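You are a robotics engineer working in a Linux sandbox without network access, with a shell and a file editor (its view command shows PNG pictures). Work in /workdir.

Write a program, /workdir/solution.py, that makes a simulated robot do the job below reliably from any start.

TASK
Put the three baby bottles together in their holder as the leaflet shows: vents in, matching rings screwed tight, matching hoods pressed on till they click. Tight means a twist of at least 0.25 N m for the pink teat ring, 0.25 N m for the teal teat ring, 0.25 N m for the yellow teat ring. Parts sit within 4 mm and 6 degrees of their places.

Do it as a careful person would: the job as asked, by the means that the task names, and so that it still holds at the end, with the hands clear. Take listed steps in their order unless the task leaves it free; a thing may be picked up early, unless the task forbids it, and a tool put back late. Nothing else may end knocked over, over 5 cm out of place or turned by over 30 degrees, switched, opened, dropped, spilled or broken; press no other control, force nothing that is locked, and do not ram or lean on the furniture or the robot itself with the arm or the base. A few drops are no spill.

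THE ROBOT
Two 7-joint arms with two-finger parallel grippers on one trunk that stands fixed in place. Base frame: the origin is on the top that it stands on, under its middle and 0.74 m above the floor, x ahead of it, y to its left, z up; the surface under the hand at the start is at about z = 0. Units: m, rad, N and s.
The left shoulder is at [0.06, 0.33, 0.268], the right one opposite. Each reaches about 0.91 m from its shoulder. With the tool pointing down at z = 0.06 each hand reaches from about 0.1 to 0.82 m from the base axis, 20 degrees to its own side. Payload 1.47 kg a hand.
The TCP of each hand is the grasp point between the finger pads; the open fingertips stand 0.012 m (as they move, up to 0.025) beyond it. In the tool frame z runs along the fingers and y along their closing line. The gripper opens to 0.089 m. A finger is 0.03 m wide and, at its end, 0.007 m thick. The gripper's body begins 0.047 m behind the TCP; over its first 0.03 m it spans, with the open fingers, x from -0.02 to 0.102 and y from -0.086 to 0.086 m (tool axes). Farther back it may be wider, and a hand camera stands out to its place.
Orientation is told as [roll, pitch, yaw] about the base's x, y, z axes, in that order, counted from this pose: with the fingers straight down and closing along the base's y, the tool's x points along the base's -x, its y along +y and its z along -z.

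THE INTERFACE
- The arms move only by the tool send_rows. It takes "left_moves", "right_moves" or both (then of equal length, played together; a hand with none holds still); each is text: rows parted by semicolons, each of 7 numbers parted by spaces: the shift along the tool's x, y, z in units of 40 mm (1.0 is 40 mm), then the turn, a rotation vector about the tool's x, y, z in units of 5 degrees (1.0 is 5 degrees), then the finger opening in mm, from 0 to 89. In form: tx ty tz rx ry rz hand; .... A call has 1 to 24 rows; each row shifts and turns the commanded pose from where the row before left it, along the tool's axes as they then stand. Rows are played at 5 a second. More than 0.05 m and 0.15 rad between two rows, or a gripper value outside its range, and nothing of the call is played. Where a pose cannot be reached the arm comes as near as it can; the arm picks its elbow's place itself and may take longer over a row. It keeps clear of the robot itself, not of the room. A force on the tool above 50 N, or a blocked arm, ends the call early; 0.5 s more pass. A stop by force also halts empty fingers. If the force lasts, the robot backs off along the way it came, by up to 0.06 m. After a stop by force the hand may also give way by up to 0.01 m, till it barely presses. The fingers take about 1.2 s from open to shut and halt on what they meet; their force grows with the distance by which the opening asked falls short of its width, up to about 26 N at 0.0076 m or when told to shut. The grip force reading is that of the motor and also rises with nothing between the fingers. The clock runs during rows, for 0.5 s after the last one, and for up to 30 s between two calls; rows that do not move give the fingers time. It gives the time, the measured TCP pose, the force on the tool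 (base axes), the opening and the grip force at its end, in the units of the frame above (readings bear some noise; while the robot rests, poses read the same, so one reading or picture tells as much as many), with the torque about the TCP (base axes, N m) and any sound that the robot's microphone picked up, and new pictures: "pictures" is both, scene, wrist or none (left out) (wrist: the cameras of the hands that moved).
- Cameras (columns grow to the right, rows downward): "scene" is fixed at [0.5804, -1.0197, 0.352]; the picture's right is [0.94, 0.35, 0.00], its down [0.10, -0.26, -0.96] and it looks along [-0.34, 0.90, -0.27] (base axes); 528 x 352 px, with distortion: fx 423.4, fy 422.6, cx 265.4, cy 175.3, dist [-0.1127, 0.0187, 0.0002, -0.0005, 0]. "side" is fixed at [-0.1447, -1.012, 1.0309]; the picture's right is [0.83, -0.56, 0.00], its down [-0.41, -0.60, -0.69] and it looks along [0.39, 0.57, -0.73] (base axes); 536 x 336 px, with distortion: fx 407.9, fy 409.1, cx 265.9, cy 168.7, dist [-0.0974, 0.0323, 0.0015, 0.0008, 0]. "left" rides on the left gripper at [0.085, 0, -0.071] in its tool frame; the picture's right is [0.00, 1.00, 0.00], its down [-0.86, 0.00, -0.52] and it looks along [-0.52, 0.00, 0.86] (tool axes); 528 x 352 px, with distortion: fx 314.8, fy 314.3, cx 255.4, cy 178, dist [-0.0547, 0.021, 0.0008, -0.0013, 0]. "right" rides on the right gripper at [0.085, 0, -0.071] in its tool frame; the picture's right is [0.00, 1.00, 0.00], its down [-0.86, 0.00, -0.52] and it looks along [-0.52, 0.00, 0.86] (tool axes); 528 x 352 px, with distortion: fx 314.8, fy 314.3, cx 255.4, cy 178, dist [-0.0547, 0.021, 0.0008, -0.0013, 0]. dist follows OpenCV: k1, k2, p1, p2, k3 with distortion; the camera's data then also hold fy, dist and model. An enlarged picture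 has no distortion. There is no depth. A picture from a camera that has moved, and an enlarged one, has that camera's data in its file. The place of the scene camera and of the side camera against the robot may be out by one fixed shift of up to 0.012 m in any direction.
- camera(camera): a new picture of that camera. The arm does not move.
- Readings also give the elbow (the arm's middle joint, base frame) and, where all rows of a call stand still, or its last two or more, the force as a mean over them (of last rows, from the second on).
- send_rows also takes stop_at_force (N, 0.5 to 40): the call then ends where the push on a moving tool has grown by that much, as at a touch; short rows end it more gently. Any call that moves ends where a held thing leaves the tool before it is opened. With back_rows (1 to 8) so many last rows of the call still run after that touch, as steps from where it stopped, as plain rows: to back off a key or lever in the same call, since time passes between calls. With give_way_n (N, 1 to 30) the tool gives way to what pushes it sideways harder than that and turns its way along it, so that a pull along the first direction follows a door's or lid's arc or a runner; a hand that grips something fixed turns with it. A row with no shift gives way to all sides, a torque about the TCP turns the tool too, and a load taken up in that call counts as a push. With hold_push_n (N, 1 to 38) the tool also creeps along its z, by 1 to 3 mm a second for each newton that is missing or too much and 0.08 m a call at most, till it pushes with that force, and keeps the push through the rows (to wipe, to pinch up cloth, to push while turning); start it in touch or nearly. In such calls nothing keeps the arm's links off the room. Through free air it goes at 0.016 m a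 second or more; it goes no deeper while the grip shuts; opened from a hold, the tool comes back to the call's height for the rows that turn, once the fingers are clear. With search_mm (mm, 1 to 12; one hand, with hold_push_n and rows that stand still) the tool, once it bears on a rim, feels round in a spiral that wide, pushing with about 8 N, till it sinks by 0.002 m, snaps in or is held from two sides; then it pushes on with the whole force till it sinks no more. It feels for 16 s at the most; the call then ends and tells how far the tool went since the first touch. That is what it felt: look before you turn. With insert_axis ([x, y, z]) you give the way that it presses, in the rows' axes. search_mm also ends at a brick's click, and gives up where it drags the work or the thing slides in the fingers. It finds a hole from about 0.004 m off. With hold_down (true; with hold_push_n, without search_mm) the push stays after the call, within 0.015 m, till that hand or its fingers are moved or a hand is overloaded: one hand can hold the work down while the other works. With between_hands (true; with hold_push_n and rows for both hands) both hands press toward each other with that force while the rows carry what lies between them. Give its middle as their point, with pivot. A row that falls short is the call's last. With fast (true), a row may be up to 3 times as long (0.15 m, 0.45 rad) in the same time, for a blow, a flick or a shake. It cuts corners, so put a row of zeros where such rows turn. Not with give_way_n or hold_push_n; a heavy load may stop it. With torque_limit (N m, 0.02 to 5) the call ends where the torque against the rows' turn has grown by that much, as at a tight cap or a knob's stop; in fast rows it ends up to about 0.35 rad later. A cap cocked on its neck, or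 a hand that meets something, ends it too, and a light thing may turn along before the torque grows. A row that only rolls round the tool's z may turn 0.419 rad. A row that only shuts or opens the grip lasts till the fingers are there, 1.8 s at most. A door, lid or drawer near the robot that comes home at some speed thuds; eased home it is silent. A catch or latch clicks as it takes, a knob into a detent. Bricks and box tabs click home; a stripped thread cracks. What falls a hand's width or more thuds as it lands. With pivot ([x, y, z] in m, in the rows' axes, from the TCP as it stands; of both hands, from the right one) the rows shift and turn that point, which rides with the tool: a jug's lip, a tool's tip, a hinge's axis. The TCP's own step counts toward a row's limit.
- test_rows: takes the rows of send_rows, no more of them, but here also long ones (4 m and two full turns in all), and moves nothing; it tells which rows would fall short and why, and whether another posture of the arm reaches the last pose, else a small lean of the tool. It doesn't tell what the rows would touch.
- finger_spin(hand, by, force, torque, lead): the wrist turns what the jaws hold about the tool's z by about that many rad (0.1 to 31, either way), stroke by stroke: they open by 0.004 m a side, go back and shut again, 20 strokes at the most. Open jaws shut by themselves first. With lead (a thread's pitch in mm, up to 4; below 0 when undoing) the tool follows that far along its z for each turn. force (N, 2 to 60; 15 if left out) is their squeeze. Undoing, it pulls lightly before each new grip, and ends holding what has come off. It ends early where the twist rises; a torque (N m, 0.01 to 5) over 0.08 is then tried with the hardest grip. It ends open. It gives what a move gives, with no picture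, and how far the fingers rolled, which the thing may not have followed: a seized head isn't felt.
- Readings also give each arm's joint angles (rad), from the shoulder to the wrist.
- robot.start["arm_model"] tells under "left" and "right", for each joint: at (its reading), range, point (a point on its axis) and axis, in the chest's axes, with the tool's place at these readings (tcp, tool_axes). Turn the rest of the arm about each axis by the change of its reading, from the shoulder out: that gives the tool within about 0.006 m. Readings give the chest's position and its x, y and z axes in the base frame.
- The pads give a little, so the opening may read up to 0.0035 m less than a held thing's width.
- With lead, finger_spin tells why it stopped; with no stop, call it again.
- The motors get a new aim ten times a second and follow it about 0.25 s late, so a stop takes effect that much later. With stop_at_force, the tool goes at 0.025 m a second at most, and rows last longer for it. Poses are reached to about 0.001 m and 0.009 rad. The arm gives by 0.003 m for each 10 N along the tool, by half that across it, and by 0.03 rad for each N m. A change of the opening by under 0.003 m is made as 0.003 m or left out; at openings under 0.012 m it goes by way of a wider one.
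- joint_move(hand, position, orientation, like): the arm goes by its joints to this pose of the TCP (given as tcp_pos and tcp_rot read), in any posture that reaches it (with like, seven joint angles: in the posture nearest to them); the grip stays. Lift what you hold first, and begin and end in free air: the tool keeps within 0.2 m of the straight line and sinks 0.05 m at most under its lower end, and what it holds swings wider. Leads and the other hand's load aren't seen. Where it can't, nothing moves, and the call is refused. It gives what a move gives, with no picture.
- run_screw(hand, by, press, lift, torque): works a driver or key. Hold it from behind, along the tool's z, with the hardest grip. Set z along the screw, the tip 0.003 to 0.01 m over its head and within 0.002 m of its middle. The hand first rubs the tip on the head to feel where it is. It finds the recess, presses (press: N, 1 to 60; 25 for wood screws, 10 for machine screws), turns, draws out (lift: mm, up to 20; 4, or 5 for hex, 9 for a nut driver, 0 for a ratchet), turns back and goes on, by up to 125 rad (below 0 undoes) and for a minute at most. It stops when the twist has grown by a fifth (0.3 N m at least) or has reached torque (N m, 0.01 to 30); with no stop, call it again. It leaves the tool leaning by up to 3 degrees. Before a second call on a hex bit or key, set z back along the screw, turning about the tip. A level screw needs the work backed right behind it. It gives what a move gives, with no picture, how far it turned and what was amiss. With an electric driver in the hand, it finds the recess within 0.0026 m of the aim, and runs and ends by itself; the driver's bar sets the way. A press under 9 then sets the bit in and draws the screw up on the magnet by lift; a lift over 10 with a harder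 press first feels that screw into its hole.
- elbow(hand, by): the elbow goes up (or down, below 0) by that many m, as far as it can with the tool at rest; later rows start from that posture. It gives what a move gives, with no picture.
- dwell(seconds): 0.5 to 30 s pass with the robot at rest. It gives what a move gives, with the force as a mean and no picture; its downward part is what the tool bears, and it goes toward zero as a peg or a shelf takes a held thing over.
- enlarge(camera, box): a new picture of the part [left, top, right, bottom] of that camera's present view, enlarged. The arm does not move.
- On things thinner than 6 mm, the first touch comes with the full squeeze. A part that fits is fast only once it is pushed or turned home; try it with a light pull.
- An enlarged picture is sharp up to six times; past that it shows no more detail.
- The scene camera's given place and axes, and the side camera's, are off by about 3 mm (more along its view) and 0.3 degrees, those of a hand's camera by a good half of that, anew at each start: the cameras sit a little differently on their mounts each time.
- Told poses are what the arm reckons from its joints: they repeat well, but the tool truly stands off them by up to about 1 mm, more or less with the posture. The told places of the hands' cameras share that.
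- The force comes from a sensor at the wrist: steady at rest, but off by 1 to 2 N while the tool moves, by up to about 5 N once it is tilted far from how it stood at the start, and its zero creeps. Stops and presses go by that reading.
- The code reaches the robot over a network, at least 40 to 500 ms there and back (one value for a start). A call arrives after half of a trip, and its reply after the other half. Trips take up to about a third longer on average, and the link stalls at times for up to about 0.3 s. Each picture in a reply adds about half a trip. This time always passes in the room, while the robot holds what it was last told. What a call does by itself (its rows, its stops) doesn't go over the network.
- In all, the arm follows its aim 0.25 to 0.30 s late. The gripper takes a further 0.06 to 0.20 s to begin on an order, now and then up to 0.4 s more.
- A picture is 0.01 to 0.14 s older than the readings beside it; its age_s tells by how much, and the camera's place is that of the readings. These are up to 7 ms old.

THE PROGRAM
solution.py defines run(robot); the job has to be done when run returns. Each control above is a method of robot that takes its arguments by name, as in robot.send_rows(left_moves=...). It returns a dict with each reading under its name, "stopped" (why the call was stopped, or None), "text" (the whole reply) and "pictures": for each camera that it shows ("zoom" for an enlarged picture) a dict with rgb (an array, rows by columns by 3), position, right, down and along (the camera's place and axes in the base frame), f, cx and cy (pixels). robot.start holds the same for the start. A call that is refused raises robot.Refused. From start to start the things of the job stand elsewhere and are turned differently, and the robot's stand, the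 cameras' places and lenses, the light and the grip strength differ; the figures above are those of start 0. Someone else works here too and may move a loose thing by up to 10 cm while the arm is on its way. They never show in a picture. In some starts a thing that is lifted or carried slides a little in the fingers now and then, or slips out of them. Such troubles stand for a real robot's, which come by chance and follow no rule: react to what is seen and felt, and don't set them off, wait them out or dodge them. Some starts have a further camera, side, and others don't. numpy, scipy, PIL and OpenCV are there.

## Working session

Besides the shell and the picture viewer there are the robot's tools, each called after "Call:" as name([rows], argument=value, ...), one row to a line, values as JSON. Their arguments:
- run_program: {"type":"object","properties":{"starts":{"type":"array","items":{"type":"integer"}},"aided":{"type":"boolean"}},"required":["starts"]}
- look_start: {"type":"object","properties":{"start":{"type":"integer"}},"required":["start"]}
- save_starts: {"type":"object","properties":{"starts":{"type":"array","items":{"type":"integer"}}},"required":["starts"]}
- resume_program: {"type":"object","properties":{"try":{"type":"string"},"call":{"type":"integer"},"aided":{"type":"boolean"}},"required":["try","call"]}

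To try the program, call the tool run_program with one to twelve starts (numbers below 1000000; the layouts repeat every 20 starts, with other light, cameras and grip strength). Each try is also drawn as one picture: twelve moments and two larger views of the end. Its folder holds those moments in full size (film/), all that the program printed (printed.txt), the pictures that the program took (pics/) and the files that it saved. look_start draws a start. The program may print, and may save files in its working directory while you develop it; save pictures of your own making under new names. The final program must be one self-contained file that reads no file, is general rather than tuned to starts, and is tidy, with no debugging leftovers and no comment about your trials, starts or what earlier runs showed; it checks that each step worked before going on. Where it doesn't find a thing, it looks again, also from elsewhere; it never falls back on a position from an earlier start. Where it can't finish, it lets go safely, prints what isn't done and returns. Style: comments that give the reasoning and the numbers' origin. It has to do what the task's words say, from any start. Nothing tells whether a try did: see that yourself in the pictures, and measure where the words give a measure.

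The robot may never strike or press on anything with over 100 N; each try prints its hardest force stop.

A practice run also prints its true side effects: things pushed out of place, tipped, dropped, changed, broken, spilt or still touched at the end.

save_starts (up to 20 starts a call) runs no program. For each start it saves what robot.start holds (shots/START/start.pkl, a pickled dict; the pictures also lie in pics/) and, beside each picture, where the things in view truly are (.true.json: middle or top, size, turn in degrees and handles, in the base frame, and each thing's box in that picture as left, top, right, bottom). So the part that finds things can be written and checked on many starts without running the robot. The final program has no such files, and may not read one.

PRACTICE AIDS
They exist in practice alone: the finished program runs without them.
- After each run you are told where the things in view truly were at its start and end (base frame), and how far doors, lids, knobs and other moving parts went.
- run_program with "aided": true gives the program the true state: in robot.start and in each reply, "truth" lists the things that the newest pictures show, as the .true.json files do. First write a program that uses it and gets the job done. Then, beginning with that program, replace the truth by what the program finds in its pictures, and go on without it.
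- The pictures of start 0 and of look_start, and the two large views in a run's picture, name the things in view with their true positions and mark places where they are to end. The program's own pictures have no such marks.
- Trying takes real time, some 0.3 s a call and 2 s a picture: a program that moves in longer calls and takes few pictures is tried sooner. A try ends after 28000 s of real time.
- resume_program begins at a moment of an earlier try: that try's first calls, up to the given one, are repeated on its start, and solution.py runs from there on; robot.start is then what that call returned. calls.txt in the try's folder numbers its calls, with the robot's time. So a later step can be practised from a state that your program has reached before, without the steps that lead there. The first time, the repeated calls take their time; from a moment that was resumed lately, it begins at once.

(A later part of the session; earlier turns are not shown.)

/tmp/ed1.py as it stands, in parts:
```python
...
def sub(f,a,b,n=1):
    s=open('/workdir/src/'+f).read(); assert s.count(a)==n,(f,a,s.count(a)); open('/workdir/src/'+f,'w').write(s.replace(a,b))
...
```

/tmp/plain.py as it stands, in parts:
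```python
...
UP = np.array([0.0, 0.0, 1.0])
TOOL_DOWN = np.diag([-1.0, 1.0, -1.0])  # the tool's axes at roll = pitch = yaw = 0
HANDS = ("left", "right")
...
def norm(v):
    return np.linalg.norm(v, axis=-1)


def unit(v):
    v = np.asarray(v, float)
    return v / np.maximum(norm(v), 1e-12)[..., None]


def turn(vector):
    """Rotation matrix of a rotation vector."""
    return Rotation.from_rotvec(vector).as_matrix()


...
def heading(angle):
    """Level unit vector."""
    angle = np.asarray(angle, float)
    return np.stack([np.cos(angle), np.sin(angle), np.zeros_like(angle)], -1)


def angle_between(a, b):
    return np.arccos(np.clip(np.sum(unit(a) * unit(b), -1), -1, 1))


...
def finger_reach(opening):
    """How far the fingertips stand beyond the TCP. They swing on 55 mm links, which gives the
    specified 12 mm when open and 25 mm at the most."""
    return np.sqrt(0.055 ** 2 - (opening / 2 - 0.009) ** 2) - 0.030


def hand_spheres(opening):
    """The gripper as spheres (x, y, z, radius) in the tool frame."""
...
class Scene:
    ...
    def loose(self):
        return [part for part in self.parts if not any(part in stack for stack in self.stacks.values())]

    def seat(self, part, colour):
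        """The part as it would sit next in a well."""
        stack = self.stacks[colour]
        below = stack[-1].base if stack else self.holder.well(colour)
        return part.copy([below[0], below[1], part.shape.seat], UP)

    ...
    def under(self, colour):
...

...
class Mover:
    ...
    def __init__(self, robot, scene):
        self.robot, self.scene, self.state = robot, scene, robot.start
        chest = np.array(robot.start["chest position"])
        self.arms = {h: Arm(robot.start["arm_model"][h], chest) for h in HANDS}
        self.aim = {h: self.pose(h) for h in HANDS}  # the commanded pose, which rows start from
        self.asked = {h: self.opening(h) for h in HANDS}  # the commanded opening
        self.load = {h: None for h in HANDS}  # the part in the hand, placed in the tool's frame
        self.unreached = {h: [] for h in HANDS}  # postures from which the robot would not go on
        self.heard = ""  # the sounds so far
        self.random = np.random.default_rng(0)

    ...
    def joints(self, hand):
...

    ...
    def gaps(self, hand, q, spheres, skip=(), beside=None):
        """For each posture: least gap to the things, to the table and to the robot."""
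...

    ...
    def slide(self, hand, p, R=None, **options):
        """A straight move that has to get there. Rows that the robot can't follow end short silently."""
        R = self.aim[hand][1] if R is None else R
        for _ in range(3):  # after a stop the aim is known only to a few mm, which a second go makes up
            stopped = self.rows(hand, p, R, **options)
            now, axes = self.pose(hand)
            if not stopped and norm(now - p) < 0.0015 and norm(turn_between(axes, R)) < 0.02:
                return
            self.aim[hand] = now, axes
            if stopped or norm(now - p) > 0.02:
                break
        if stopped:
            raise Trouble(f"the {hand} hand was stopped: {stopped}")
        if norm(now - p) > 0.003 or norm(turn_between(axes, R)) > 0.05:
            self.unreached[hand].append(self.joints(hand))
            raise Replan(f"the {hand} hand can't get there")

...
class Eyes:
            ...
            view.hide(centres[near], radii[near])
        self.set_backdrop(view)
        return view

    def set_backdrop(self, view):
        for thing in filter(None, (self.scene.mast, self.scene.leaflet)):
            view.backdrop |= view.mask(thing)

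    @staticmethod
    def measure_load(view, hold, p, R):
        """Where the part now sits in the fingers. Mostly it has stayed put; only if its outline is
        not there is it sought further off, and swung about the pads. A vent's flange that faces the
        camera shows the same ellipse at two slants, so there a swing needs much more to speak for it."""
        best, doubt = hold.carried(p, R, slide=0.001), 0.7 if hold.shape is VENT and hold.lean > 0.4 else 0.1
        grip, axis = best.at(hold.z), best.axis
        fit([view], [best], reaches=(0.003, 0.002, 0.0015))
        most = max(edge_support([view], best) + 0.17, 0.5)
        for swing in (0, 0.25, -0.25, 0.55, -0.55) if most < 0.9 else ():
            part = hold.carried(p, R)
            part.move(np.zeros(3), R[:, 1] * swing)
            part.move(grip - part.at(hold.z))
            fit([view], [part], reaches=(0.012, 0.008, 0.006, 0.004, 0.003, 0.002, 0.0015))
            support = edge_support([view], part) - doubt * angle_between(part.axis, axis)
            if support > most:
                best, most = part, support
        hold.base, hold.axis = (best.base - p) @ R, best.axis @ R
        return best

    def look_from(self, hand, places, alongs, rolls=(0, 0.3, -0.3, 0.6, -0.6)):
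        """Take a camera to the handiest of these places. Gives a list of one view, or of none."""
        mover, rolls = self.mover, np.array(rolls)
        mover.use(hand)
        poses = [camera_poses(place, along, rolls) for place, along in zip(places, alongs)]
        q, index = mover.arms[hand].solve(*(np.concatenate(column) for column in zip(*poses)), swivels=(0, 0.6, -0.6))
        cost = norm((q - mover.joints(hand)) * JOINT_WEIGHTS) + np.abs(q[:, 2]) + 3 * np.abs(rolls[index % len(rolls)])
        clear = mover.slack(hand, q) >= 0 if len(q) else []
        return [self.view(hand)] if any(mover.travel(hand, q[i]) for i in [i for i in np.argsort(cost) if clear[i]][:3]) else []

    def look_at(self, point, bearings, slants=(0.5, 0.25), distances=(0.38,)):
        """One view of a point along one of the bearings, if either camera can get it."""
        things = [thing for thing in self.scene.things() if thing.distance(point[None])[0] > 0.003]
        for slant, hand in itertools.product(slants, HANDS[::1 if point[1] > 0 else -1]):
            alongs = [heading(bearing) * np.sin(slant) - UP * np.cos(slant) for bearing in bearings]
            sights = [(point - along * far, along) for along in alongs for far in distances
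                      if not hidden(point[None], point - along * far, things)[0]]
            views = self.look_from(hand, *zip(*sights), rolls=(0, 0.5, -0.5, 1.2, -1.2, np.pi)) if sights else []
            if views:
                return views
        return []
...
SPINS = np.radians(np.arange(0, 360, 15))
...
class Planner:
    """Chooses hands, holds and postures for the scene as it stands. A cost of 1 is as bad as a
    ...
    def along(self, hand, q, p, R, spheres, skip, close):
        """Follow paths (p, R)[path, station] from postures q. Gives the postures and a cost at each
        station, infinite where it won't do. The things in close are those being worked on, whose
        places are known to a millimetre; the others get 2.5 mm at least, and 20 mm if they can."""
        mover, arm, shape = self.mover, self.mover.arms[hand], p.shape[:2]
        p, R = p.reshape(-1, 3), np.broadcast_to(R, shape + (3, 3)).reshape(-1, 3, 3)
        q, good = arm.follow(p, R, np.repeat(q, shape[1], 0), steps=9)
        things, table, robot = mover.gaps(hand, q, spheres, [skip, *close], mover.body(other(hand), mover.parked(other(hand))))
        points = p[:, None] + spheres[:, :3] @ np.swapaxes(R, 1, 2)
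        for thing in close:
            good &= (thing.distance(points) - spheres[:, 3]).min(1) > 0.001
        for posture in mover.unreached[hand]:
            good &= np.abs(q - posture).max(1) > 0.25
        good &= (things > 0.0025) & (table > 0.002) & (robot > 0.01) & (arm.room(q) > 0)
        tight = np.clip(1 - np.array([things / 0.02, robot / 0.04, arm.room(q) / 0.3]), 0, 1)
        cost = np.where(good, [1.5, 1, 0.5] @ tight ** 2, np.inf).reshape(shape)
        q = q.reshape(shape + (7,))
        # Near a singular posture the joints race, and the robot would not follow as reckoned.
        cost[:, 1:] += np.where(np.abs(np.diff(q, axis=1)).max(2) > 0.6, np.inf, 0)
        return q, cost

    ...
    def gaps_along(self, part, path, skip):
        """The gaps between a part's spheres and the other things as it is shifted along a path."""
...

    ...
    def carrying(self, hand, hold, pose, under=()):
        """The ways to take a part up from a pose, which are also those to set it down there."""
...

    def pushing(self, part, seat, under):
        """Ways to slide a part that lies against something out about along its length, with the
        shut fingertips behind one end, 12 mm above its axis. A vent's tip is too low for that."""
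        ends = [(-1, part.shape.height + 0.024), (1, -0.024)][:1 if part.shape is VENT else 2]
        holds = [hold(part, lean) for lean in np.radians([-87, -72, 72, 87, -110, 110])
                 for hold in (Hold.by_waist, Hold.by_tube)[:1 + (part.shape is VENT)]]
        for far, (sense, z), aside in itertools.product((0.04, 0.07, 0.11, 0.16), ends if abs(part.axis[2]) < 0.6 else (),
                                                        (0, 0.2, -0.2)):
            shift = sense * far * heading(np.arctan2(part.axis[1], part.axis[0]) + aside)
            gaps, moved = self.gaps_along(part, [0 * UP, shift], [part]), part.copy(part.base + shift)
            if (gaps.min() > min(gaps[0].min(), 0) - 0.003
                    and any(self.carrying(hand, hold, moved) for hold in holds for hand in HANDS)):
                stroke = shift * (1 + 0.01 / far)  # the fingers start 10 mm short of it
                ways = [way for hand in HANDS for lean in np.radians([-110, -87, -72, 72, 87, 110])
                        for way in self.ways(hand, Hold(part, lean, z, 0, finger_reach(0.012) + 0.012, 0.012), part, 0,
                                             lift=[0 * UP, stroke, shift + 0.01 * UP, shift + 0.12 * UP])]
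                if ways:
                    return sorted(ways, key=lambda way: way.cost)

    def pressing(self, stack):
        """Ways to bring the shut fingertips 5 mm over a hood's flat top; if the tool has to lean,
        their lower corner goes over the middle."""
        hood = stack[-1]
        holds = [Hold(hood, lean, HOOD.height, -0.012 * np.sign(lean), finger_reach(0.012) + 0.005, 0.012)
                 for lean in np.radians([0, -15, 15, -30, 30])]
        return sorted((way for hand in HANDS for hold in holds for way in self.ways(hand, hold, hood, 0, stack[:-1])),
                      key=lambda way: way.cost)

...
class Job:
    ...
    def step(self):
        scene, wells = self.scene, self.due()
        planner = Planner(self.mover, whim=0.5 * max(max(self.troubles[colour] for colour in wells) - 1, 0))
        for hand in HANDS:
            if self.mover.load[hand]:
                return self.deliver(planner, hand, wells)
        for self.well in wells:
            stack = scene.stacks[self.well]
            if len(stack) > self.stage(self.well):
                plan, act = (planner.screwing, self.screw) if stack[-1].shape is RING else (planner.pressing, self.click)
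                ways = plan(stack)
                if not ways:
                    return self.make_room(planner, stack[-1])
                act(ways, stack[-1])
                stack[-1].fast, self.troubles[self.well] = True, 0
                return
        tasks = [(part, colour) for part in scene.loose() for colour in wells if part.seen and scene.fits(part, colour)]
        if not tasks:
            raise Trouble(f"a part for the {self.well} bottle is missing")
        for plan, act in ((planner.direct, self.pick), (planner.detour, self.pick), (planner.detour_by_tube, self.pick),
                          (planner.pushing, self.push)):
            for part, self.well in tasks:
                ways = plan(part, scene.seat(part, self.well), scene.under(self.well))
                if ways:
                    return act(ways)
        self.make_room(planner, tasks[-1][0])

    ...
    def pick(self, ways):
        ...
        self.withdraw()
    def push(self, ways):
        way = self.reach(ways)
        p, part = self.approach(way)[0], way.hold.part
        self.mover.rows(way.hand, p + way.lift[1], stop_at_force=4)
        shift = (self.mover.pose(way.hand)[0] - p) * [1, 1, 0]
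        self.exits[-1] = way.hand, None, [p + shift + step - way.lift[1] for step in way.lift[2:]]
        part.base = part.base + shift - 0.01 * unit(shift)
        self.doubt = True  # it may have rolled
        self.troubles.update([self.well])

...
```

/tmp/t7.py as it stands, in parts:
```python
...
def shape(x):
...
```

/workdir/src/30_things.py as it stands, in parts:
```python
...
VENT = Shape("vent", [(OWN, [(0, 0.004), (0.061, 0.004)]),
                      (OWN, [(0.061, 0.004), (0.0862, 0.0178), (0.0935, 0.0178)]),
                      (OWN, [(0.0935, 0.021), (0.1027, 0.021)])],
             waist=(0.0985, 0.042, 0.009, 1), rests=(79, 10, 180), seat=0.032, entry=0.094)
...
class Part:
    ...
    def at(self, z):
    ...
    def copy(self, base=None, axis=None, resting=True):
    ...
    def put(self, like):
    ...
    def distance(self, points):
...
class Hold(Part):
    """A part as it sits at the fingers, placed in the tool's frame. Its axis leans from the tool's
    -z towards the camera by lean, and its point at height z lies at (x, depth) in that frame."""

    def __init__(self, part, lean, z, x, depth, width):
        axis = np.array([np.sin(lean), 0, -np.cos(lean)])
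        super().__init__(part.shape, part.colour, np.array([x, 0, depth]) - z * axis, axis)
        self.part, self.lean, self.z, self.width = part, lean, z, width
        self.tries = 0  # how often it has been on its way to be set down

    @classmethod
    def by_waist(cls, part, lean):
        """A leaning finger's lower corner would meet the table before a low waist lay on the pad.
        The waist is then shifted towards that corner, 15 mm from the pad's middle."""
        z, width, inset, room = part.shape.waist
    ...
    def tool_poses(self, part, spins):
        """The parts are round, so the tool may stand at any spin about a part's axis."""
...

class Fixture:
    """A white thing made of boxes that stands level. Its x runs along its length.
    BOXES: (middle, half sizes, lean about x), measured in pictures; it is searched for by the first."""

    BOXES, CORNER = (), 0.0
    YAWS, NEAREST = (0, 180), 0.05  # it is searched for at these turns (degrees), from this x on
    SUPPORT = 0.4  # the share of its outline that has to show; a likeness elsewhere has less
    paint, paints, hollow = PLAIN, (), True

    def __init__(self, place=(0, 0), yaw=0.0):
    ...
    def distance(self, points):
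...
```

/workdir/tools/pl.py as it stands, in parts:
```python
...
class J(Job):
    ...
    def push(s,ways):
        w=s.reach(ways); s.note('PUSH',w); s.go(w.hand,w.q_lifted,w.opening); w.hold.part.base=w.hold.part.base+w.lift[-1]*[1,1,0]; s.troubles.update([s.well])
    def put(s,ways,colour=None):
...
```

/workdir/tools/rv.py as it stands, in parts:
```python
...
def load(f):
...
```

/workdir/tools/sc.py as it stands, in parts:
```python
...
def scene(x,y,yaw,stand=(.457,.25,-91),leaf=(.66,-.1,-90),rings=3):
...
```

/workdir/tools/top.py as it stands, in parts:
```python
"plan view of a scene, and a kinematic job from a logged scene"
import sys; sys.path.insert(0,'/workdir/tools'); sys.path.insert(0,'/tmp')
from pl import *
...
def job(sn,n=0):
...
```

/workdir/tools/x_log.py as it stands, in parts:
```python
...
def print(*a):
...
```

```bash
cd /workdir; grep -A9 " push " runs/031_start10/log.txt | grep "stop_at_force': 4" | cut -c1-200; cat > /tmp/u3.py <<'E'
import sys,glob; sys.path.insert(0,'/workdir/tools')
from top import *
D=pickle.load(open('/workdir/runs/'+sys.argv[1],'rb')); j=job(D.get('post') or D['scene'],10); sc=j.scene
for v in [p for p in sc.loose() if p.shape is VENT]:
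  print(v.base,v.axis)
  for z in (.012,.02,.03,.04,.047):
    for lean in (-110,-100,-87,-79,-72,-60,-50,-40,40,50,60,72,79,87,100,110):
        l=np.radians(lean); across=.010*np.clip(4*(VENT.rests[0]-abs(l)),-1,1)
        best=(-1,)
        for ins in (.003,.005):
          h=Hold(v,l,z,np.sign(l)*across,finger_reach(.008)-ins,.008)
          sp=np.radians(np.arange(0,360,5)); p,R=h.tool_poses(v,sp); S_=hand_spheres(.008+.009); pts=p[:,None]+S_[:,:3]@np.swapaxes(R,1,2)
          g=(np.minimum(sc.distance(pts,[v]),pts[...,2]+.0005)-S_[:,3]).min(1); i=np.argmax(g); best=max(best,(g[i],ins,np.degrees(np.arcsin(R[i,2,1]))))
        if best[0]>0: print('  z',z,'lean',lean,'gap %.4f ins %.3f roll %.0f'%best)
E
python3 /tmp/u3.py 034_start30/sv02.pkl; python3 /tmp/u3.py 034_start31/tr09.pkl
```

```text
 231.2    20 #149     rows r 3 {'stop_at_force': 4} [0.3936, -0.0115, 0.0369] F [0.7, -0.6, 0.2] Tz 0.04 op 0.0115 stopped in row 1 (right hand): the force on the tool changed by as much as was asked;
 304.1    24 #185     rows r 3 {'stop_at_force': 4} [0.4036, -0.0106, 0.0372] F [0.3, -0.5, 0.3] Tz 0.01 op 0.0115 stopped in row 1 (right hand): the force on the tool changed by as much as was asked;
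 372.0    28 #218     rows l 3 {'stop_at_force': 4} [0.4126, -0.0048, 0.0446] F [-1.5, 0.2, 0.4] Tz -0.11 op 0.012 stopped in row 2 (left hand): the force on the tool changed by as much as was asked; 
 437.5    33 #251     rows r 3 {'stop_at_force': 4} [0.4188, -0.0093, 0.0369] F [0.4, -0.6, 0.3] Tz 0.0 op 0.0115 stopped in row 1 (right hand): the force on the tool changed by as much as was asked; 
 506.3    39 #284     rows l 3 {'stop_at_force': 4} [0.4372, -0.0034, 0.0451] F [-1.5, 0.0, 0.3] Tz -0.12 op 0.012 stopped in row 2 (left hand): the force on the tool changed by as much as was asked; 
[0.332 0.008 0.003] [0.981 0.061 0.184]
  z 0.03 lean -100 gap 0.0011 ins 0.003 roll -15
  z 0.03 lean 100 gap 0.0011 ins 0.003 roll 15
  z 0.047 lean 60 gap 0.0010 ins 0.003 roll -34
  z 0.047 lean 72 gap 0.0010 ins 0.003 roll -34
[0.518 0.385 0.003] [-0.955  0.201  0.22 ]
  z 0.012 lean -110 gap 0.0009 ins 0.003 roll -0
  z 0.012 lean -100 gap 0.0013 ins 0.003 roll -0
  z 0.012 lean -87 gap 0.0010 ins 0.003 roll -0
  z 0.012 lean -79 gap 0.0018 ins 0.003 roll -0
  z 0.012 lean -72 gap 0.0015 ins 0.003 roll -0
  z 0.012 lean -60 gap 0.0015 ins 0.003 roll -0
  z 0.012 lean 60 gap 0.0015 ins 0.003 roll 0
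  z 0.012 lean 72 gap 0.0015 ins 0.003 roll 0
  z 0.012 lean 79 gap 0.0018 ins 0.003 roll 0
  z 0.012 lean 87 gap 0.0010 ins 0.003 roll 0
  z 0.012 lean 100 gap 0.0013 ins 0.003 roll 0
  z 0.012 lean 110 gap 0.0009 ins 0.003 roll 0
  z 0.02 lean -110 gap 0.0027 ins 0.003 roll -0
  z 0.02 lean -100 gap 0.0030 ins 0.003 roll -0
  z 0.02 lean -87 gap 0.0028 ins 0.003 roll -0
  z 0.02 lean -79 gap 0.0035 ins 0.003 roll -0
  z 0.02 lean -72 gap 0.0032 ins 0.003 roll -0
  z 0.02 lean -60 gap 0.0022 ins 0.003 roll 5
  z 0.02 lean -50 gap 0.0008 ins 0.003 roll 10
  z 0.02 lean 50 gap 0.0008 ins 0.003 roll -10
  z 0.02 lean 60 gap 0.0022 ins 0.003 roll -5
  z 0.02 lean 72 gap 0.0032 ins 0.003 roll 0
  z 0.02 lean 79 gap 0.0035 ins 0.003 roll 0
  z 0.02 lean 87 gap 0.0028 ins 0.003 roll 0
  z 0.02 lean 100 gap 0.0030 ins 0.003 roll 0
  z 0.02 lean 110 gap 0.0027 ins 0.003 roll 0
  z 0.03 lean -110 gap 0.0049 ins 0.003 roll -0
  z 0.03 lean -100 gap 0.0052 ins 0.003 roll -0
  z 0.03 lean -87 gap 0.0050 ins 0.003 roll -0
  z 0.03 lean -79 gap 0.0057 ins 0.003 roll -0
  z 0.03 lean -72 gap 0.0054 ins 0.003 roll -0
  z 0.03 lean -60 gap 0.0034 ins 0.003 roll 10
  z 0.03 lean -50 gap 0.0021 ins 0.003 roll 15
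  z 0.03 lean 50 gap 0.0021 ins 0.003 roll -15
  z 0.03 lean 60 gap 0.0034 ins 0.003 roll -10
  z 0.03 lean 72 gap 0.0054 ins 0.003 roll 0
  z 0.03 lean 79 gap 0.0057 ins 0.003 roll 0
  z 0.03 lean 87 gap 0.0050 ins 0.003 roll 0
  z 0.03 lean 100 gap 0.0052 ins 0.003 roll 0
  z 0.03 lean 110 gap 0.0049 ins 0.003 roll 0
  z 0.04 lean -110 gap 0.0071 ins 0.003 roll -0
  z 0.04 lean -100 gap 0.0074 ins 0.003 roll -0
  z 0.04 lean -87 gap 0.0072 ins 0.003 roll -0
  z 0.04 lean -79 gap 0.0059 ins 0.003 roll 10
  z 0.04 lean -72 gap 0.0056 ins 0.003 roll 10
  z 0.04 lean -60 gap 0.0046 ins 0.003 roll 15
  z 0.04 lean -50 gap 0.0024 ins 0.003 roll 24
  z 0.04 lean -40 gap 0.0017 ins 0.003 roll 24
  z 0.04 lean 40 gap 0.0017 ins 0.003 roll -24
  z 0.04 lean 50 gap 0.0024 ins 0.003 roll -24
  z 0.04 lean 60 gap 0.0046 ins 0.003 roll -15
  z 0.04 lean 72 gap 0.0056 ins 0.003 roll -10
  z 0.04 lean 79 gap 0.0059 ins 0.003 roll -10
  z 0.04 lean 87 gap 0.0072 ins 0.003 roll 0
  z 0.04 lean 100 gap 0.0074 ins 0.003 roll 0
  z 0.04 lean 110 gap 0.0071 ins 0.003 roll 0
  z 0.047 lean -110 gap 0.0086 ins 0.003 roll -0
  z 0.047 lean -100 gap 0.0090 ins 0.003 roll -0
  z 0.047 lean -87 gap 0.0067 ins 0.003 roll 10
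  z 0.047 lean -79 gap 0.0064 ins 0.003 roll 15
  z 0.047 lean -72 gap 0.0062 ins 0.003 roll 15
  z 0.047 lean -60 gap 0.0052 ins 0.003 roll 19
  z 0.047 lean -50 gap 0.0040 ins 0.003 roll 24
  z 0.047 lean -40 gap 0.0031 ins 0.003 roll 24
  z 0.047 lean 40 gap 0.0031 ins 0.003 roll -24
  z 0.047 lean 50 gap 0.0040 ins 0.003 roll -24
  z 0.047 lean 60 gap 0.0052 ins 0.003 roll -19
  z 0.047 lean 72 gap 0.0062 ins 0.003 roll -15
  z 0.047 lean 79 gap 0.0064 ins 0.003 roll -15
  z 0.047 lean 87 gap 0.0067 ins 0.003 roll -10
  z 0.047 lean 100 gap 0.0090 ins 0.003 roll 0
  z 0.047 lean 110 gap 0.0086 ins 0.003 roll 0
```

```bash
cd /workdir; cat > /tmp/u4.py <<'E'
import sys,glob; sys.path.insert(0,'/workdir/tools')
from top import *
D=pickle.load(open('/workdir/runs/'+sys.argv[1],'rb')); j=job(D.get('post') or D['scene'],10); sc=j.scene; P=Planner(j.mover)
part=[p for p in sc.loose() if p.shape is VENT][0]; print(sc.stand.base,sc.stand.yaw,sc.holder.base,sc.holder.yaw)
holds = [hold(part, lean) for lean in np.radians([-87, -72, 72, 87, -110, 110]) for hold in (Hold.by_waist, Hold.by_tube)]
for far in (.02,.04,.07,.11,.16):
  for aside in (0,.1,-.1,.2,-.2,-.3):
    shift=-far*heading(np.arctan2(part.axis[1], part.axis[0]) + aside); gaps, moved = P.gaps_along(part, [0 * UP, shift], [part]), part.copy(part.base + shift)
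    ok=[('%s%d'%(hand[0],np.degrees(h.lean)),h.width) for h in holds for hand in HANDS if P.carrying(hand,h,moved)]
    stroke=shift*(1+.01/far)
    ways=[way for hand in HANDS for lean in np.radians([-110, -87, -72, 72, 87, 110]) for way in P.ways(hand, Hold(part, lean, part.shape.height+.024, 0, finger_reach(0.012) + 0.012, 0.012), part, 0, lift=[0 * UP, stroke, shift + 0.01 * UP, shift + 0.12 * UP])]
    print(far,aside,'gap0 %.4f min %.4f'%(gaps[0].min(),gaps.min()),ok[:3],len(ways))
E
python3 /tmp/u4.py 034_start30/sv02.pkl; ls runs/034_start30/pics | head -5; ls runs/034_start30/film
```

```text
[0.416 0.14  0.   ] 1.5402404396392353 [ 0.307 -0.135  0.   ] 1.539927126096185
0.02 0 gap0 -0.0028 min -0.0028 [] 48
0.02 0.1 gap0 -0.0028 min -0.0028 [] 48
0.02 -0.1 gap0 -0.0028 min -0.0030 [] 47
0.02 0.2 gap0 -0.0028 min -0.0028 [] 48
0.02 -0.2 gap0 -0.0028 min -0.0050 [] 52
0.02 -0.3 gap0 -0.0028 min -0.0070 [] 41
0.04 0 gap0 -0.0028 min -0.0028 [] 38
0.04 0.1 gap0 -0.0028 min -0.0028 [] 38
0.04 -0.1 gap0 -0.0028 min -0.0032 [] 43
0.04 0.2 gap0 -0.0028 min -0.0028 [] 38
0.04 -0.2 gap0 -0.0028 min -0.0072 [] 43
0.04 -0.3 gap0 -0.0028 min -0.0111 [] 21
0.07 0 gap0 -0.0028 min -0.0043 [] 16
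0.07 0.1 gap0 -0.0028 min -0.0110 [] 16
0.07 -0.1 gap0 -0.0028 min -0.0032 [] 16
0.07 0.2 gap0 -0.0028 min -0.0162 [] 16
0.07 -0.2 gap0 -0.0028 min -0.0078 [] 9
0.07 -0.3 gap0 -0.0028 min -0.0125 [] 0
0.11 0 gap0 -0.0028 min -0.0081 [] 0
0.11 0.1 gap0 -0.0028 min -0.0189 [] 0
0.11 -0.1 gap0 -0.0028 min -0.0032 [] 0
0.11 0.2 gap0 -0.0028 min -0.0296 [] 0
0.11 -0.2 gap0 -0.0028 min -0.0078 [('l-87', 0.008), ('r-87', 0.008), ('l87', 0.008)] 0
0.11 -0.3 gap0 -0.0028 min -0.0125 [('r-87', 0.042), ('l-87', 0.008), ('r-87', 0.008)] 0
0.16 0 gap0 -0.0028 min -0.0123 [('l-87', 0.008), ('r-87', 0.008), ('l-72', 0.008)] 0
0.16 0.1 gap0 -0.0028 min -0.0269 [('l-87', 0.008), ('r-87', 0.008), ('l-72', 0.008)] 0
0.16 -0.1 gap0 -0.0028 min -0.0032 [('l-87', 0.008), ('r-87', 0.008), ('l-72', 0.008)] 0
0.16 0.2 gap0 -0.0028 min -0.0337 [('l-87', 0.008), ('r-87', 0.008), ('l110', 0.008)] 0
0.16 -0.2 gap0 -0.0028 min -0.0077 [('l-87', 0.042), ('r-87', 0.042), ('l-87', 0.008)] 0
0.16 -0.3 gap0 -0.0028 min -0.0125 [('l-87', 0.042), ('r-87', 0.042), ('l-87', 0.008)] 0
000_left.json
000_left.png
000_right.json
000_right.png
000_scene.json
00_0s.png
01_42s.png
02_103s.png
03_150s.png
04_214s.png
05_297s.png
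06_487s.png
07_679s.png
08_886s.png
09_1040s.png
10_1219s.png
11_1353s.png
```

```bash
cd /workdir; python3 - <<'E'
import sys; sys.path.insert(0,'/tmp')
from ed1 import sub
sub('30_things.py','''    -z towards the camera by lean, and its point at height z lies at (x, depth) in that frame."""

    def __init__(self, part, lean, z, x, depth, width):
        axis = np.array([np.sin(lean), 0, -np.cos(lean)])
''','''    -z by lean, towards the camera or else askew of it, and its point at height z lies at (x, depth)
    in that frame."""

    def __init__(self, part, lean, z, x, depth, width, askew=0.0):
        axis = heading(askew) * np.sin(lean) - UP * np.cos(lean)
''')
s=open('/workdir/src/70_plans.py').read()
a=s.index('    def pushing(self'); b=s.index('    def pressing(self')
s=s[:a]+'''    def pushing(self, part):
        """Ways to slide a part that lies against something out about along its length, with the
        shut fingertips behind one end, 8 mm above its axis. A vent's tip is too low for that.
        The hand goes broadside or, through a narrow gap, edgeways."""
        ends = [(-1, part.shape.height + 0.026), (1, -0.026)][:1 if part.shape is VENT else 2]
        holds = [hold(part, lean) for lean in np.radians([-87, -72, 72, 87, -110, 110])
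                 for hold in (Hold.by_waist, Hold.by_tube)[:1 + (part.shape is VENT)]]
        for far, (sense, z), aside in itertools.product((0.04, 0.07, 0.11, 0.16), ends if abs(part.axis[2]) < 0.6 else (),
                                                        (0, 0.1, -0.1, 0.2, -0.2)):
            shift = sense * far * heading(np.arctan2(part.axis[1], part.axis[0]) + aside)
            gaps, moved = self.gaps_along(part, [0 * UP, shift], [part]), part.copy(part.base + shift)
            if (gaps.min() > min(gaps[0].min(), 0) - 0.003
                    and any(self.carrying(hand, hold, moved) for hold in holds for hand in HANDS)):
                stroke = shift * (1 + 0.01 / far)  # the fingers start 10 mm short of it
                lift = [0 * UP, stroke, shift + 0.01 * UP, shift + 0.12 * UP]
                ways = [way for hand in HANDS for lean in np.radians([72, 87, 110]) for askew in SPINS[::3]
                        for way in self.ways(hand, Hold(part, lean, z, 0, finger_reach(0.012) + 0.008, 0.012, askew),
                                             part, 0, lift=lift)]
                if ways:
                    return sorted(ways, key=lambda way: way.cost)

'''+s[b:]
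open('/workdir/src/70_plans.py','w').write(s)
sub('80_job.py','''        for plan, act in ((planner.direct, self.pick), (planner.detour, self.pick), (planner.detour_by_tube, self.pick),
                          (planner.pushing, self.push)):
            for part, self.well in tasks:
                ways = plan(part, scene.seat(part, self.well), scene.under(self.well))
                if ways:
                    return act(ways)
''','''        for plan in (planner.direct, planner.detour, planner.detour_by_tube):
            for part, self.well in tasks:
                ways = plan(part, scene.seat(part, self.well), scene.under(self.well))
                if ways:
                    return self.pick(ways)
        for part, self.well in tasks:
            ways = planner.pushing(part)
            if ways:
                return self.push(ways)
''')
# unreached: by posture or by pose
sub('70_plans.py','''        for posture in mover.unreached[hand]:
            good &= np.abs(q - posture).max(1) > 0.25
''','''        for balk in mover.unreached[hand]:
            good &= (norm(p - balk[0]) > 0.04) | (angle_between(R[..., 2], balk[1][:, 2]) > 0.15)
''')
sub('50_motion.py','''            self.unreached[hand].append(self.joints(hand))
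''','''            self.unreached[hand].append((now, axes))
''')
sub('50_motion.py','# postures from which the robot would not go on','# poses from which the robot would not go on')
E
cat src/10_geometry.py | sed -n 1,68p; tools/build.sh; cp solution.py /tmp/plain.py; OMP_NUM_THREADS=1 timeout 560 python3 /tmp/t8.py 034_start30/sv02.pkl;  cat /tmp/t10.txt | cut -c1-230 | grep -E "FAIL|!|ROOM|PUSH" ; grep -c . /tmp/t10.txt
```

```text
import itertools
from collections import Counter, namedtuple

import numpy as np
import cv2
from scipy.spatial.transform import Rotation

# ----------------------------------------------------------------------------- geometry

UP = np.array([0.0, 0.0, 1.0])
TOOL_DOWN = np.diag([-1.0, 1.0, -1.0])  # the tool's axes at roll = pitch = yaw = 0
HANDS = ("left", "right")


def other(hand):
    return "right" if hand == "left" else "left"


def norm(v):
    return np.linalg.norm(v, axis=-1)


def unit(v):
    v = np.asarray(v, float)
    return v / np.maximum(norm(v), 1e-12)[..., None]


def turn(vector):
    """Rotation matrix of a rotation vector."""
    return Rotation.from_rotvec(vector).as_matrix()


def turn_between(Ra, Rb):
    """Rotation vector, in Ra's own axes, that takes Ra to Rb."""
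    return Rotation.from_matrix(np.swapaxes(Ra, -1, -2) @ Rb).as_rotvec()


def heading(angle):
    """Level unit vector."""
    angle = np.asarray(angle, float)
    return np.stack([np.cos(angle), np.sin(angle), np.zeros_like(angle)], -1)


def angle_between(a, b):
    return np.arccos(np.clip(np.sum(unit(a) * unit(b), -1), -1, 1))


def wrap(angle):
    return (angle + np.pi) % (2 * np.pi) - np.pi


def frame_about(axis):
    """Axes whose z is the given one and whose y is level."""
    z = unit(axis)
    y = np.cross(UP, z)
    y = unit(y) if norm(y) > 1e-6 else np.array([0.0, 1.0, 0.0])
    return np.column_stack([np.cross(y, z), y, z])


def axes_from_xz(x, z):
    return np.stack([x, np.cross(z, x), z], -1)


def box_distance(points, centre, axes, half):
    d = np.abs((points - centre) @ axes) - half
    return norm(np.maximum(d, 0)) + np.minimum(d.max(-1), 0)


034_start30/sv02.pkl 131s ROOM(blue vent) !the blue vent can't be reached. ROOM(blue vent) !the blue vent can't be reached. ROOM(blue vent) !the blue vent can't be reached. ROOM(blue vent) !the blue vent can't be reached. ROOM(blue vent) !the blue vent can't be reached. ROOM(blue vent) !the blue vent can't be reached. ROOM(blue vent) !the blue vent can't be reached. ROOM(blue vent) !the blue vent can't be reached. t:R-30/0
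0 10 FAIL 92s b:R0/0.3 >R0/0.1 b:R0/0.1 >R0/0.1 b:R-15/0.3 >R-15/0.2 v:L-40/1.4 >L-40/0.6 v:L-60/1.8 >L-60/1.2 ROOM(blue vent) !the blue vent can't be reached. ROOM(blue vent) !the blue vent can't be reached. ROOM(blue vent) !the 
0 19 OK 89s b:L0/0.1 >L0/0.1 b:L-15/0.2 >L-15/0.2 b:L0/0.0 >L0/0.0 v:L-40/0.9 >L-40/0.6 v:R-72/0.2 >TABLER-72/0.1 v:R-72/0.1 >R-72/1.7 PUSHL-87/1.5 v:L-87/1.5 >TABLEL-87/0.5 v:L-72/0.4 >L-72/2.8 t:R0/0.1 >R0/0.1 S2.00 t:R0/0.1 >R0
1 10 FAIL 72s b:R0/0.3 >R0/0.1 b:R0/0.1 >R0/0.1 b:R-15/0.3 >R-15/0.2 v:L-40/1.3 >L-40/0.6 v:L-72/1.8 >L-72/1.7 ROOM(blue vent) !the blue vent can't be reached. ROOM(blue vent) !the blue vent can't be reached. ROOM(blue vent) !the 
1 19 OK 73s b:L0/0.1 >L0/0.1 b:L-15/0.2 >L-15/0.2 b:L0/0.0 >L0/0.0 v:L-50/0.6 >L-50/0.9 v:R-72/0.2 >TABLER-72/0.1 v:R-72/0.1 >R-72/1.7 PUSHL-87/1.5 v:L-87/1.0 >TABLEL-87/0.6 v:R-72/0.7 >R-72/2.3 t:R0/0.1 >R0/0.1 S2.00 t:R0/0.1 >R0
2 0 OK 80s b:L0/0.1 >L0/0.0 b:L0/0.0 >L0/0.1 b:L0/0.0 >L0/0.1 v:L-72/0.4 >L-72/1.8 v:L-60/0.3 >L-60/1.2 v:L-87/1.5 >TABLEL-87/0.2 v:R-72/0.3 >R-72/1.6 t:R-30/1.0 >R-30/0.4 S2.00 !no clear way for the left arm. t:R0/0.1 >R0/0.1 S2.
41
```

```bash
cd /workdir; cat > /tmp/u5.py <<'E'
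import sys,glob; sys.path.insert(0,'/workdir/tools')
from top import *
D=pickle.load(open('/workdir/runs/'+sys.argv[1],'rb')); j=job(D.get('post') or D['scene'],10); sc=j.scene; P=Planner(j.mover)
part0=[p for p in sc.loose() if p.shape is VENT][0]
d=-heading(np.arctan2(part0.axis[1], part0.axis[0])-.1); S_=hand_spheres(.012)
for a,b in ((0,.04),(0,.07),(0,.09),(0,.11),(0,.13),(0,.16),(.04,.11),(.04,.13),(.04,.16),(.07,.11),(.07,.13),(.07,.16),(.09,.16)):
    part=part0.copy(part0.base+a*d); res=[]
    for lean in np.radians([40,55,72,87,110,130]):
      for askew in SPINS[::3]:
        h=Hold(part, lean, VENT.height+.026, 0, finger_reach(0.012) + 0.008, 0.012, askew); p,R=h.tool_poses(part,SPINS)
        pts=p[:,None]+S_[:,:3]@np.swapaxes(R,1,2); pts=pts[:,None]+(np.linspace(0,b-a+.01,12)[:,None]*d)[None,:,None]
        g=(np.minimum(sc.distance(pts,[part0]),pts[...,2])-S_[:,3]).min((1,2)); i=np.argmax(g); res.append((round(g[i],4),round(np.degrees(lean)),round(np.degrees(askew)),(-R[i,:,2]).round(2)))
    res.sort(key=lambda r:-r[0]); moved=part0.copy(part0.base+b*d)
    holds = [hold(part0, lean) for lean in np.radians([-87, -72, 72, 87, -110, 110]) for hold in (Hold.by_waist, Hold.by_tube)]
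    print(a,b,any(P.carrying(hand,h,moved) for h in holds for hand in HANDS),*res[:2])
E
python3 /tmp/u5.py 034_start30/sv02.pkl
```

```text
0 0.04 False (np.float64(0.0145), 87, 315, array([ 0.01, -0.87,  0.5 ])) (np.float64(0.0142), 72, 135, array([ 0.27, -0.81,  0.52]))
0 0.07 False (np.float64(0.0117), 72, 0, array([ 0.27, -0.81,  0.52])) (np.float64(0.0112), 55, 135, array([ 0.53, -0.68,  0.51]))
0 0.09 False (np.float64(0.006), 55, 45, array([ 0.49, -0.55,  0.67])) (np.float64(0.006), 55, 225, array([ 0.49, -0.55,  0.67]))
0 0.11 False (np.float64(0.0042), 40, 225, array([ 0.7 , -0.41,  0.59])) (np.float64(0.0019), 55, 45, array([ 0.46, -0.38,  0.8 ]))
0 0.13 True (np.float64(0.0019), 55, 45, array([ 0.46, -0.38,  0.8 ])) (np.float64(0.0), 40, 180, array([ 0.7 , -0.41,  0.59]))
0 0.16 True (np.float64(-0.0037), 87, 90, array([-0.13, -0.01,  0.99])) (np.float64(-0.005), 40, 225, array([ 0.67, -0.28,  0.69]))
0.04 0.11 False (np.float64(0.005), 40, 225, array([ 0.73, -0.51,  0.46])) (np.float64(0.0019), 55, 45, array([ 0.46, -0.38,  0.8 ]))
0.04 0.13 True (np.float64(0.0019), 55, 45, array([ 0.46, -0.38,  0.8 ])) (np.float64(0.0), 40, 180, array([ 0.7 , -0.41,  0.59]))
0.04 0.16 True (np.float64(-0.0037), 87, 90, array([-0.13, -0.01,  0.99])) (np.float64(-0.005), 40, 225, array([ 0.67, -0.28,  0.69]))
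0.07 0.11 False (np.float64(0.0049), 40, 225, array([ 0.73, -0.51,  0.46])) (np.float64(0.0019), 55, 45, array([ 0.46, -0.38,  0.8 ]))
0.07 0.13 True (np.float64(0.0019), 55, 45, array([ 0.46, -0.38,  0.8 ])) (np.float64(0.0), 40, 180, array([ 0.7 , -0.41,  0.59]))
0.07 0.16 True (np.float64(-0.003), 130, 135, array([-0.78,  0.15,  0.61])) (np.float64(-0.003), 130, 315, array([-0.78,  0.15,  0.61]))
0.09 0.16 True (np.float64(0.0113), 130, 90, array([-0.78,  0.15,  0.61])) (np.float64(0.01), 130, 45, array([-0.78,  0.15,  0.61]))
```

```bash
cd /workdir; python3 - <<'E'
import sys; sys.path.insert(0,'/tmp')
from ed1 import sub
sub('30_things.py','''    -z by lean, towards the camera or else askew of it, and its point at height z lies at (x, depth)
    in that frame."""

    def __init__(self, part, lean, z, x, depth, width, askew=0.0):
        axis = heading(askew) * np.sin(lean) - UP * np.cos(lean)
''','''    -z towards the camera by lean, and its point at height z lies at (x, depth) in that frame."""

    def __init__(self, part, lean, z, x, depth, width):
        axis = np.array([np.sin(lean), 0, -np.cos(lean)])
''')
sub('30_things.py','''class Fixture:
''','''class Shove:
    """Stands in for a Hold where the shut fingertips are to push a lying part: they start a little
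    short of its axis at height z, in the level direction along, and reach down to that height."""

    SHORT = 0.012  # m: 4 mm for a vent's tube, or for the slant of a part's end, and 8 mm to spare
    width, lean = 0.012, 0.0

    def __init__(self, part, z, along, height):
        self.part, self.z, self.along, self.height = part, z, along, height

    def tool_poses(self, part, spins):
        """The tool may lean any way, and go broadside, edgeways or corner first."""
        leans = np.vstack([0 * UP] + [lean * heading(spins[::2]) for lean in np.radians([20, 38, 52])])
        return self.tool_pose(part, (turn(leans)[:, None] @ turn(UP * spins[::3, None]) @ TOOL_DOWN).reshape(-1, 3, 3))

    def tool_pose(self, part, R):
        tips = hand_spheres(self.width)
        tips = tips[tips[:, 2] > 0.01]
        centres = tips[:, :3] @ np.swapaxes(R, -1, -2)
        ahead = centres @ self.along + tips[:, 3]
        weights = np.exp(ahead / 0.002)  # their foremost parts are the ones that touch
        p = part.at(self.z) - (weights[..., None] * centres).sum(-2) / weights.sum(-1)[..., None]
        p -= self.along * ((p - part.at(self.z)) @ self.along + ahead.max(-1) + self.SHORT)[..., None]
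        p[..., 2] = self.height - (centres[..., 2] - tips[:, 3]).min(-1)
        return p, R


class Fixture:
''')
s=open('/workdir/src/70_plans.py').read()
a=s.index('    def pushing(self'); b=s.index('    def pressing(self')
s=s[:a]+'''    @staticmethod
    def shoves(part):
        """(shove, its length, the part's pose after it), the short ones first. A lying part slides
        about along its length, but for a vent's tip, which is too low to push. Pushed across its
        tube, a vent rolls round that tip."""
        towards = np.arctan2(part.axis[1], part.axis[0])
        for far in (0.04, 0.07, 0.11, 0.16, 0.22) if abs(part.axis[2]) < 0.6 else ():
            for side, z in itertools.product((1, -1), (0.045, 0.03)) if part.shape is VENT and far < 0.1 else ():
                angle = side * far / VENT.height
                shove = Shove(part, z, heading(towards + side * np.pi / 2), part.base[2] + 0.001)
                yield shove, z * np.tan(abs(angle)), part.copy(axis=turn(UP * angle) @ part.axis)
            for (back, z), aside in itertools.product([(np.pi, part.shape.height), (0, 0)][:1 if part.shape is VENT else 2],
                                                      (0, 0.1, -0.1, 0.2, -0.2)):
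                shove = Shove(part, z, heading(towards + back + aside), max(part.at(z)[2], 0.005))
                yield shove, far, part.copy(part.base + far * shove.along)

    def pushing(self, part):
        """Ways to push a part that lies against something to where it can be picked up."""
        holds = [hold(part, lean) for lean in np.radians([-87, -72, 72, 87, -110, 110])
                 for hold in (Hold.by_waist, Hold.by_tube)[:1 + (part.shape is VENT)]]
        found = []
        for shove, length, moved in self.shoves(part):
            spheres = np.linspace(part.spheres(), moved.spheres(), 30)
            gaps = self.scene.distance(spheres[..., :3], [part]) - spheres[..., 3]
            if (len(found) < 3 and gaps.min() > min(gaps[0].min(), 0) - 0.003
                    and any(self.carrying(hand, hold, moved) for hold in holds for hand in HANDS)):
                stroke = shove.along * (length + Shove.SHORT)
                lift = [0 * UP, stroke] + [stroke - 0.01 * shove.along + UP * up for up in (0.01, 0.14)]
                ways = [way for hand in HANDS for way in self.ways(hand, shove, part, 0, lift=lift)]
                found += [ways] if ways else []
        return sorted(itertools.chain(*found), key=lambda way: way.cost + 10 * norm(way.lift[1]))

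'''+s[b:]
open('/workdir/src/70_plans.py','w').write(s)
sub('80_job.py','''        part.base = part.base + shift - 0.01 * unit(shift)
''','''        part.base = part.base + shift - Shove.SHORT * unit(shift)
''')
s=open('/workdir/tools/pl.py').read()
s=s.replace("w.hold.part.base=w.hold.part.base+w.lift[-1]*[1,1,0];","w.hold.part.put(next(m for sh,L,m in Planner.shoves(w.hold.part) if sh.z==w.hold.z and norm(sh.along*(L+Shove.SHORT)-w.lift[1])<1e-6)); s.o.append('(z%.3f %.3f tilt %.0f)'%(w.hold.z,norm(w.lift[1]),np.degrees(angle_between(w.R[:,2],-UP))));")
open('/workdir/tools/pl.py','w').write(s)
E
tools/build.sh; cp solution.py /tmp/plain.py; OMP_NUM_THREADS=1 timeout 560 python3 /tmp/t8.py 034_start30/sv02.pkl 032_start19/sv02.pkl; grep "^2 0" /tmp/t10.txt;  cat /tmp/t10.txt | grep -E "FAIL|!" | cut -c1-10
```

```text
034_start30/sv02.pkl 278s ROOM(blue vent) !the blue vent can't be reached. ROOM(blue vent) !the blue vent can't be reached. ROOM(blue vent) !the blue vent can't be reached. ROOM(blue vent) !the blue vent can't be reached. ROOM(blue vent) !the blue vent can't be reached. ROOM(blue vent) !the blue vent can't be reached. ROOM(blue vent) !the blue vent can't be reached. ROOM(blue vent) !the blue vent can't be reached. t:R-30/0
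032_start19/sv02.pkl 94s PUSHL0/2.2 (z0.103 0.052 tilt 52) v:L-87/1.1 >TABLEL-87/0.4 v:R-72/0.7 >R-72/2.0 t:R0/0.1 >R0/0.1 S2.00 t:R0/0.1 >R0/0.0 S2.00 t:L-15/0.2 >L-15/0.2 S2.00 h:R-15/0.7 >R-15/0.1 h:R0/0.3 >R0/0.1 h:R0/0.1 >R0/0.1
2 0 OK 80s b:L0/0.1 >L0/0.0 b:L0/0.0 >L0/0.1 b:L0/0.0 >L0/0.1 v:L-72/0.4 >L-72/1.8 v:L-60/0.3 >L-60/1.2 v:L-87/1.5 >TABLEL-87/0.2 v:R-72/0.3 >R-72/1.6 t:R-30/1.0 >R-30/0.4 S2.00 !no clear way for the left arm. t:R0/0.1 >R0/0.1 S2.00 t:L-15/0.2 >L-15/0.2 S2.00 h:R0/0.0 >R0/0.1 h:R-30/0.5 >R-30/0.4 h:R0/0.3 >R0/0.1
0 10 FAIL 
1 10 FAIL 
2 0 OK 80s
```

```bash
cd /workdir; cat > /tmp/u6.py <<'E'
import sys,glob; sys.path.insert(0,'/workdir/tools')
from top import *
D=pickle.load(open('/workdir/runs/'+sys.argv[1],'rb')); j=job(D.get('post') or D['scene'],10); sc=j.scene; P=Planner(j.mover)
part=[p for p in sc.loose() if p.shape is VENT][0]
holds = [hold(part, lean) for lean in np.radians([-87, -72, 72, 87, -110, 110]) for hold in (Hold.by_waist, Hold.by_tube)]
S_=hand_spheres(.012)
for shove,length,moved in P.shoves(part):
    spheres = np.linspace(part.spheres(), moved.spheres(), 30); gaps = sc.distance(spheres[..., :3], [part]) - spheres[..., 3]
    if gaps.min()<-.006: continue
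    p,R=shove.tool_poses(part,SPINS); pts=p[:,None]+S_[:,:3]@np.swapaxes(R,1,2); pts=pts[:,None]+(np.linspace(0,length+.012,12)[:,None]*shove.along)[None,:,None]
    g=(sc.distance(pts,[part])-S_[:,3]).min((1,2)); i=np.argmax(g)
    print(shove.z,shove.along,'%.3f gap %.4f'%(length,gaps.min()),any(P.carrying(hand,h,moved) for h in holds for hand in HANDS),'hand gap %.4f'%g[i],-R[i,:,2],p[i],(g>.0025).sum())
E
python3 /tmp/u6.py 034_start30/sv02.pkl
```

```text
0.045 [ 0.062 -0.998  0.   ] 0.018 gap -0.0028 False hand gap -0.0068 [-0.682  0.394  0.616] [0.365 0.049 0.031] 0
0.03 [ 0.062 -0.998  0.   ] 0.012 gap -0.0028 False hand gap 0.0033 [-0.171  0.296  0.94 ] [0.357 0.044 0.033] 2
0.1027 [-0.998 -0.062  0.   ] 0.040 gap -0.0028 False hand gap 0.0026 [-0.    -0.788  0.616] [0.462 0.003 0.046] 1
0.1027 [-0.987 -0.161  0.   ] 0.040 gap -0.0028 False hand gap 0.0011 [-0.    -0.788  0.616] [0.467 0.005 0.051] 0
0.1027 [-0.999  0.038  0.   ] 0.040 gap -0.0032 False hand gap 0.0054 [-0.    -0.788  0.616] [ 0.461 -0.001  0.046] 6
0.1027 [-0.966 -0.259  0.   ] 0.040 gap -0.0028 False hand gap 0.0015 [-0.    -0.788  0.616] [0.466 0.007 0.051] 0
0.045 [ 0.062 -0.998  0.   ] 0.037 gap -0.0028 True hand gap -0.0069 [ 0.308 -0.533  0.788] [0.383 0.031 0.034] 0
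0.03 [ 0.062 -0.998  0.   ] 0.024 gap -0.0028 True hand gap -0.0008 [-0.682  0.394  0.616] [0.351 0.049 0.031] 0
0.1027 [-0.998 -0.062  0.   ] 0.070 gap -0.0043 False hand gap -0.0004 [-0.    -0.616  0.788] [0.467 0.005 0.052] 0
0.1027 [-0.999  0.038  0.   ] 0.070 gap -0.0032 False hand gap 0.0009 [-0.    -0.342  0.94 ] [0.463 0.007 0.05 ] 0
0.1027 [-0.999  0.038  0.   ] 0.110 gap -0.0032 False hand gap 0.0003 [ 0.296 -0.171  0.94 ] [0.467 0.011 0.051] 0
0.1027 [-0.999  0.038  0.   ] 0.160 gap -0.0032 True hand gap -0.0040 [ 0.296 -0.171  0.94 ] [0.467 0.011 0.051] 0
0.1027 [-0.999  0.038  0.   ] 0.220 gap -0.0032 True hand gap -0.0068 [ 0.296 -0.171  0.94 ] [0.467 0.011 0.051] 0
```

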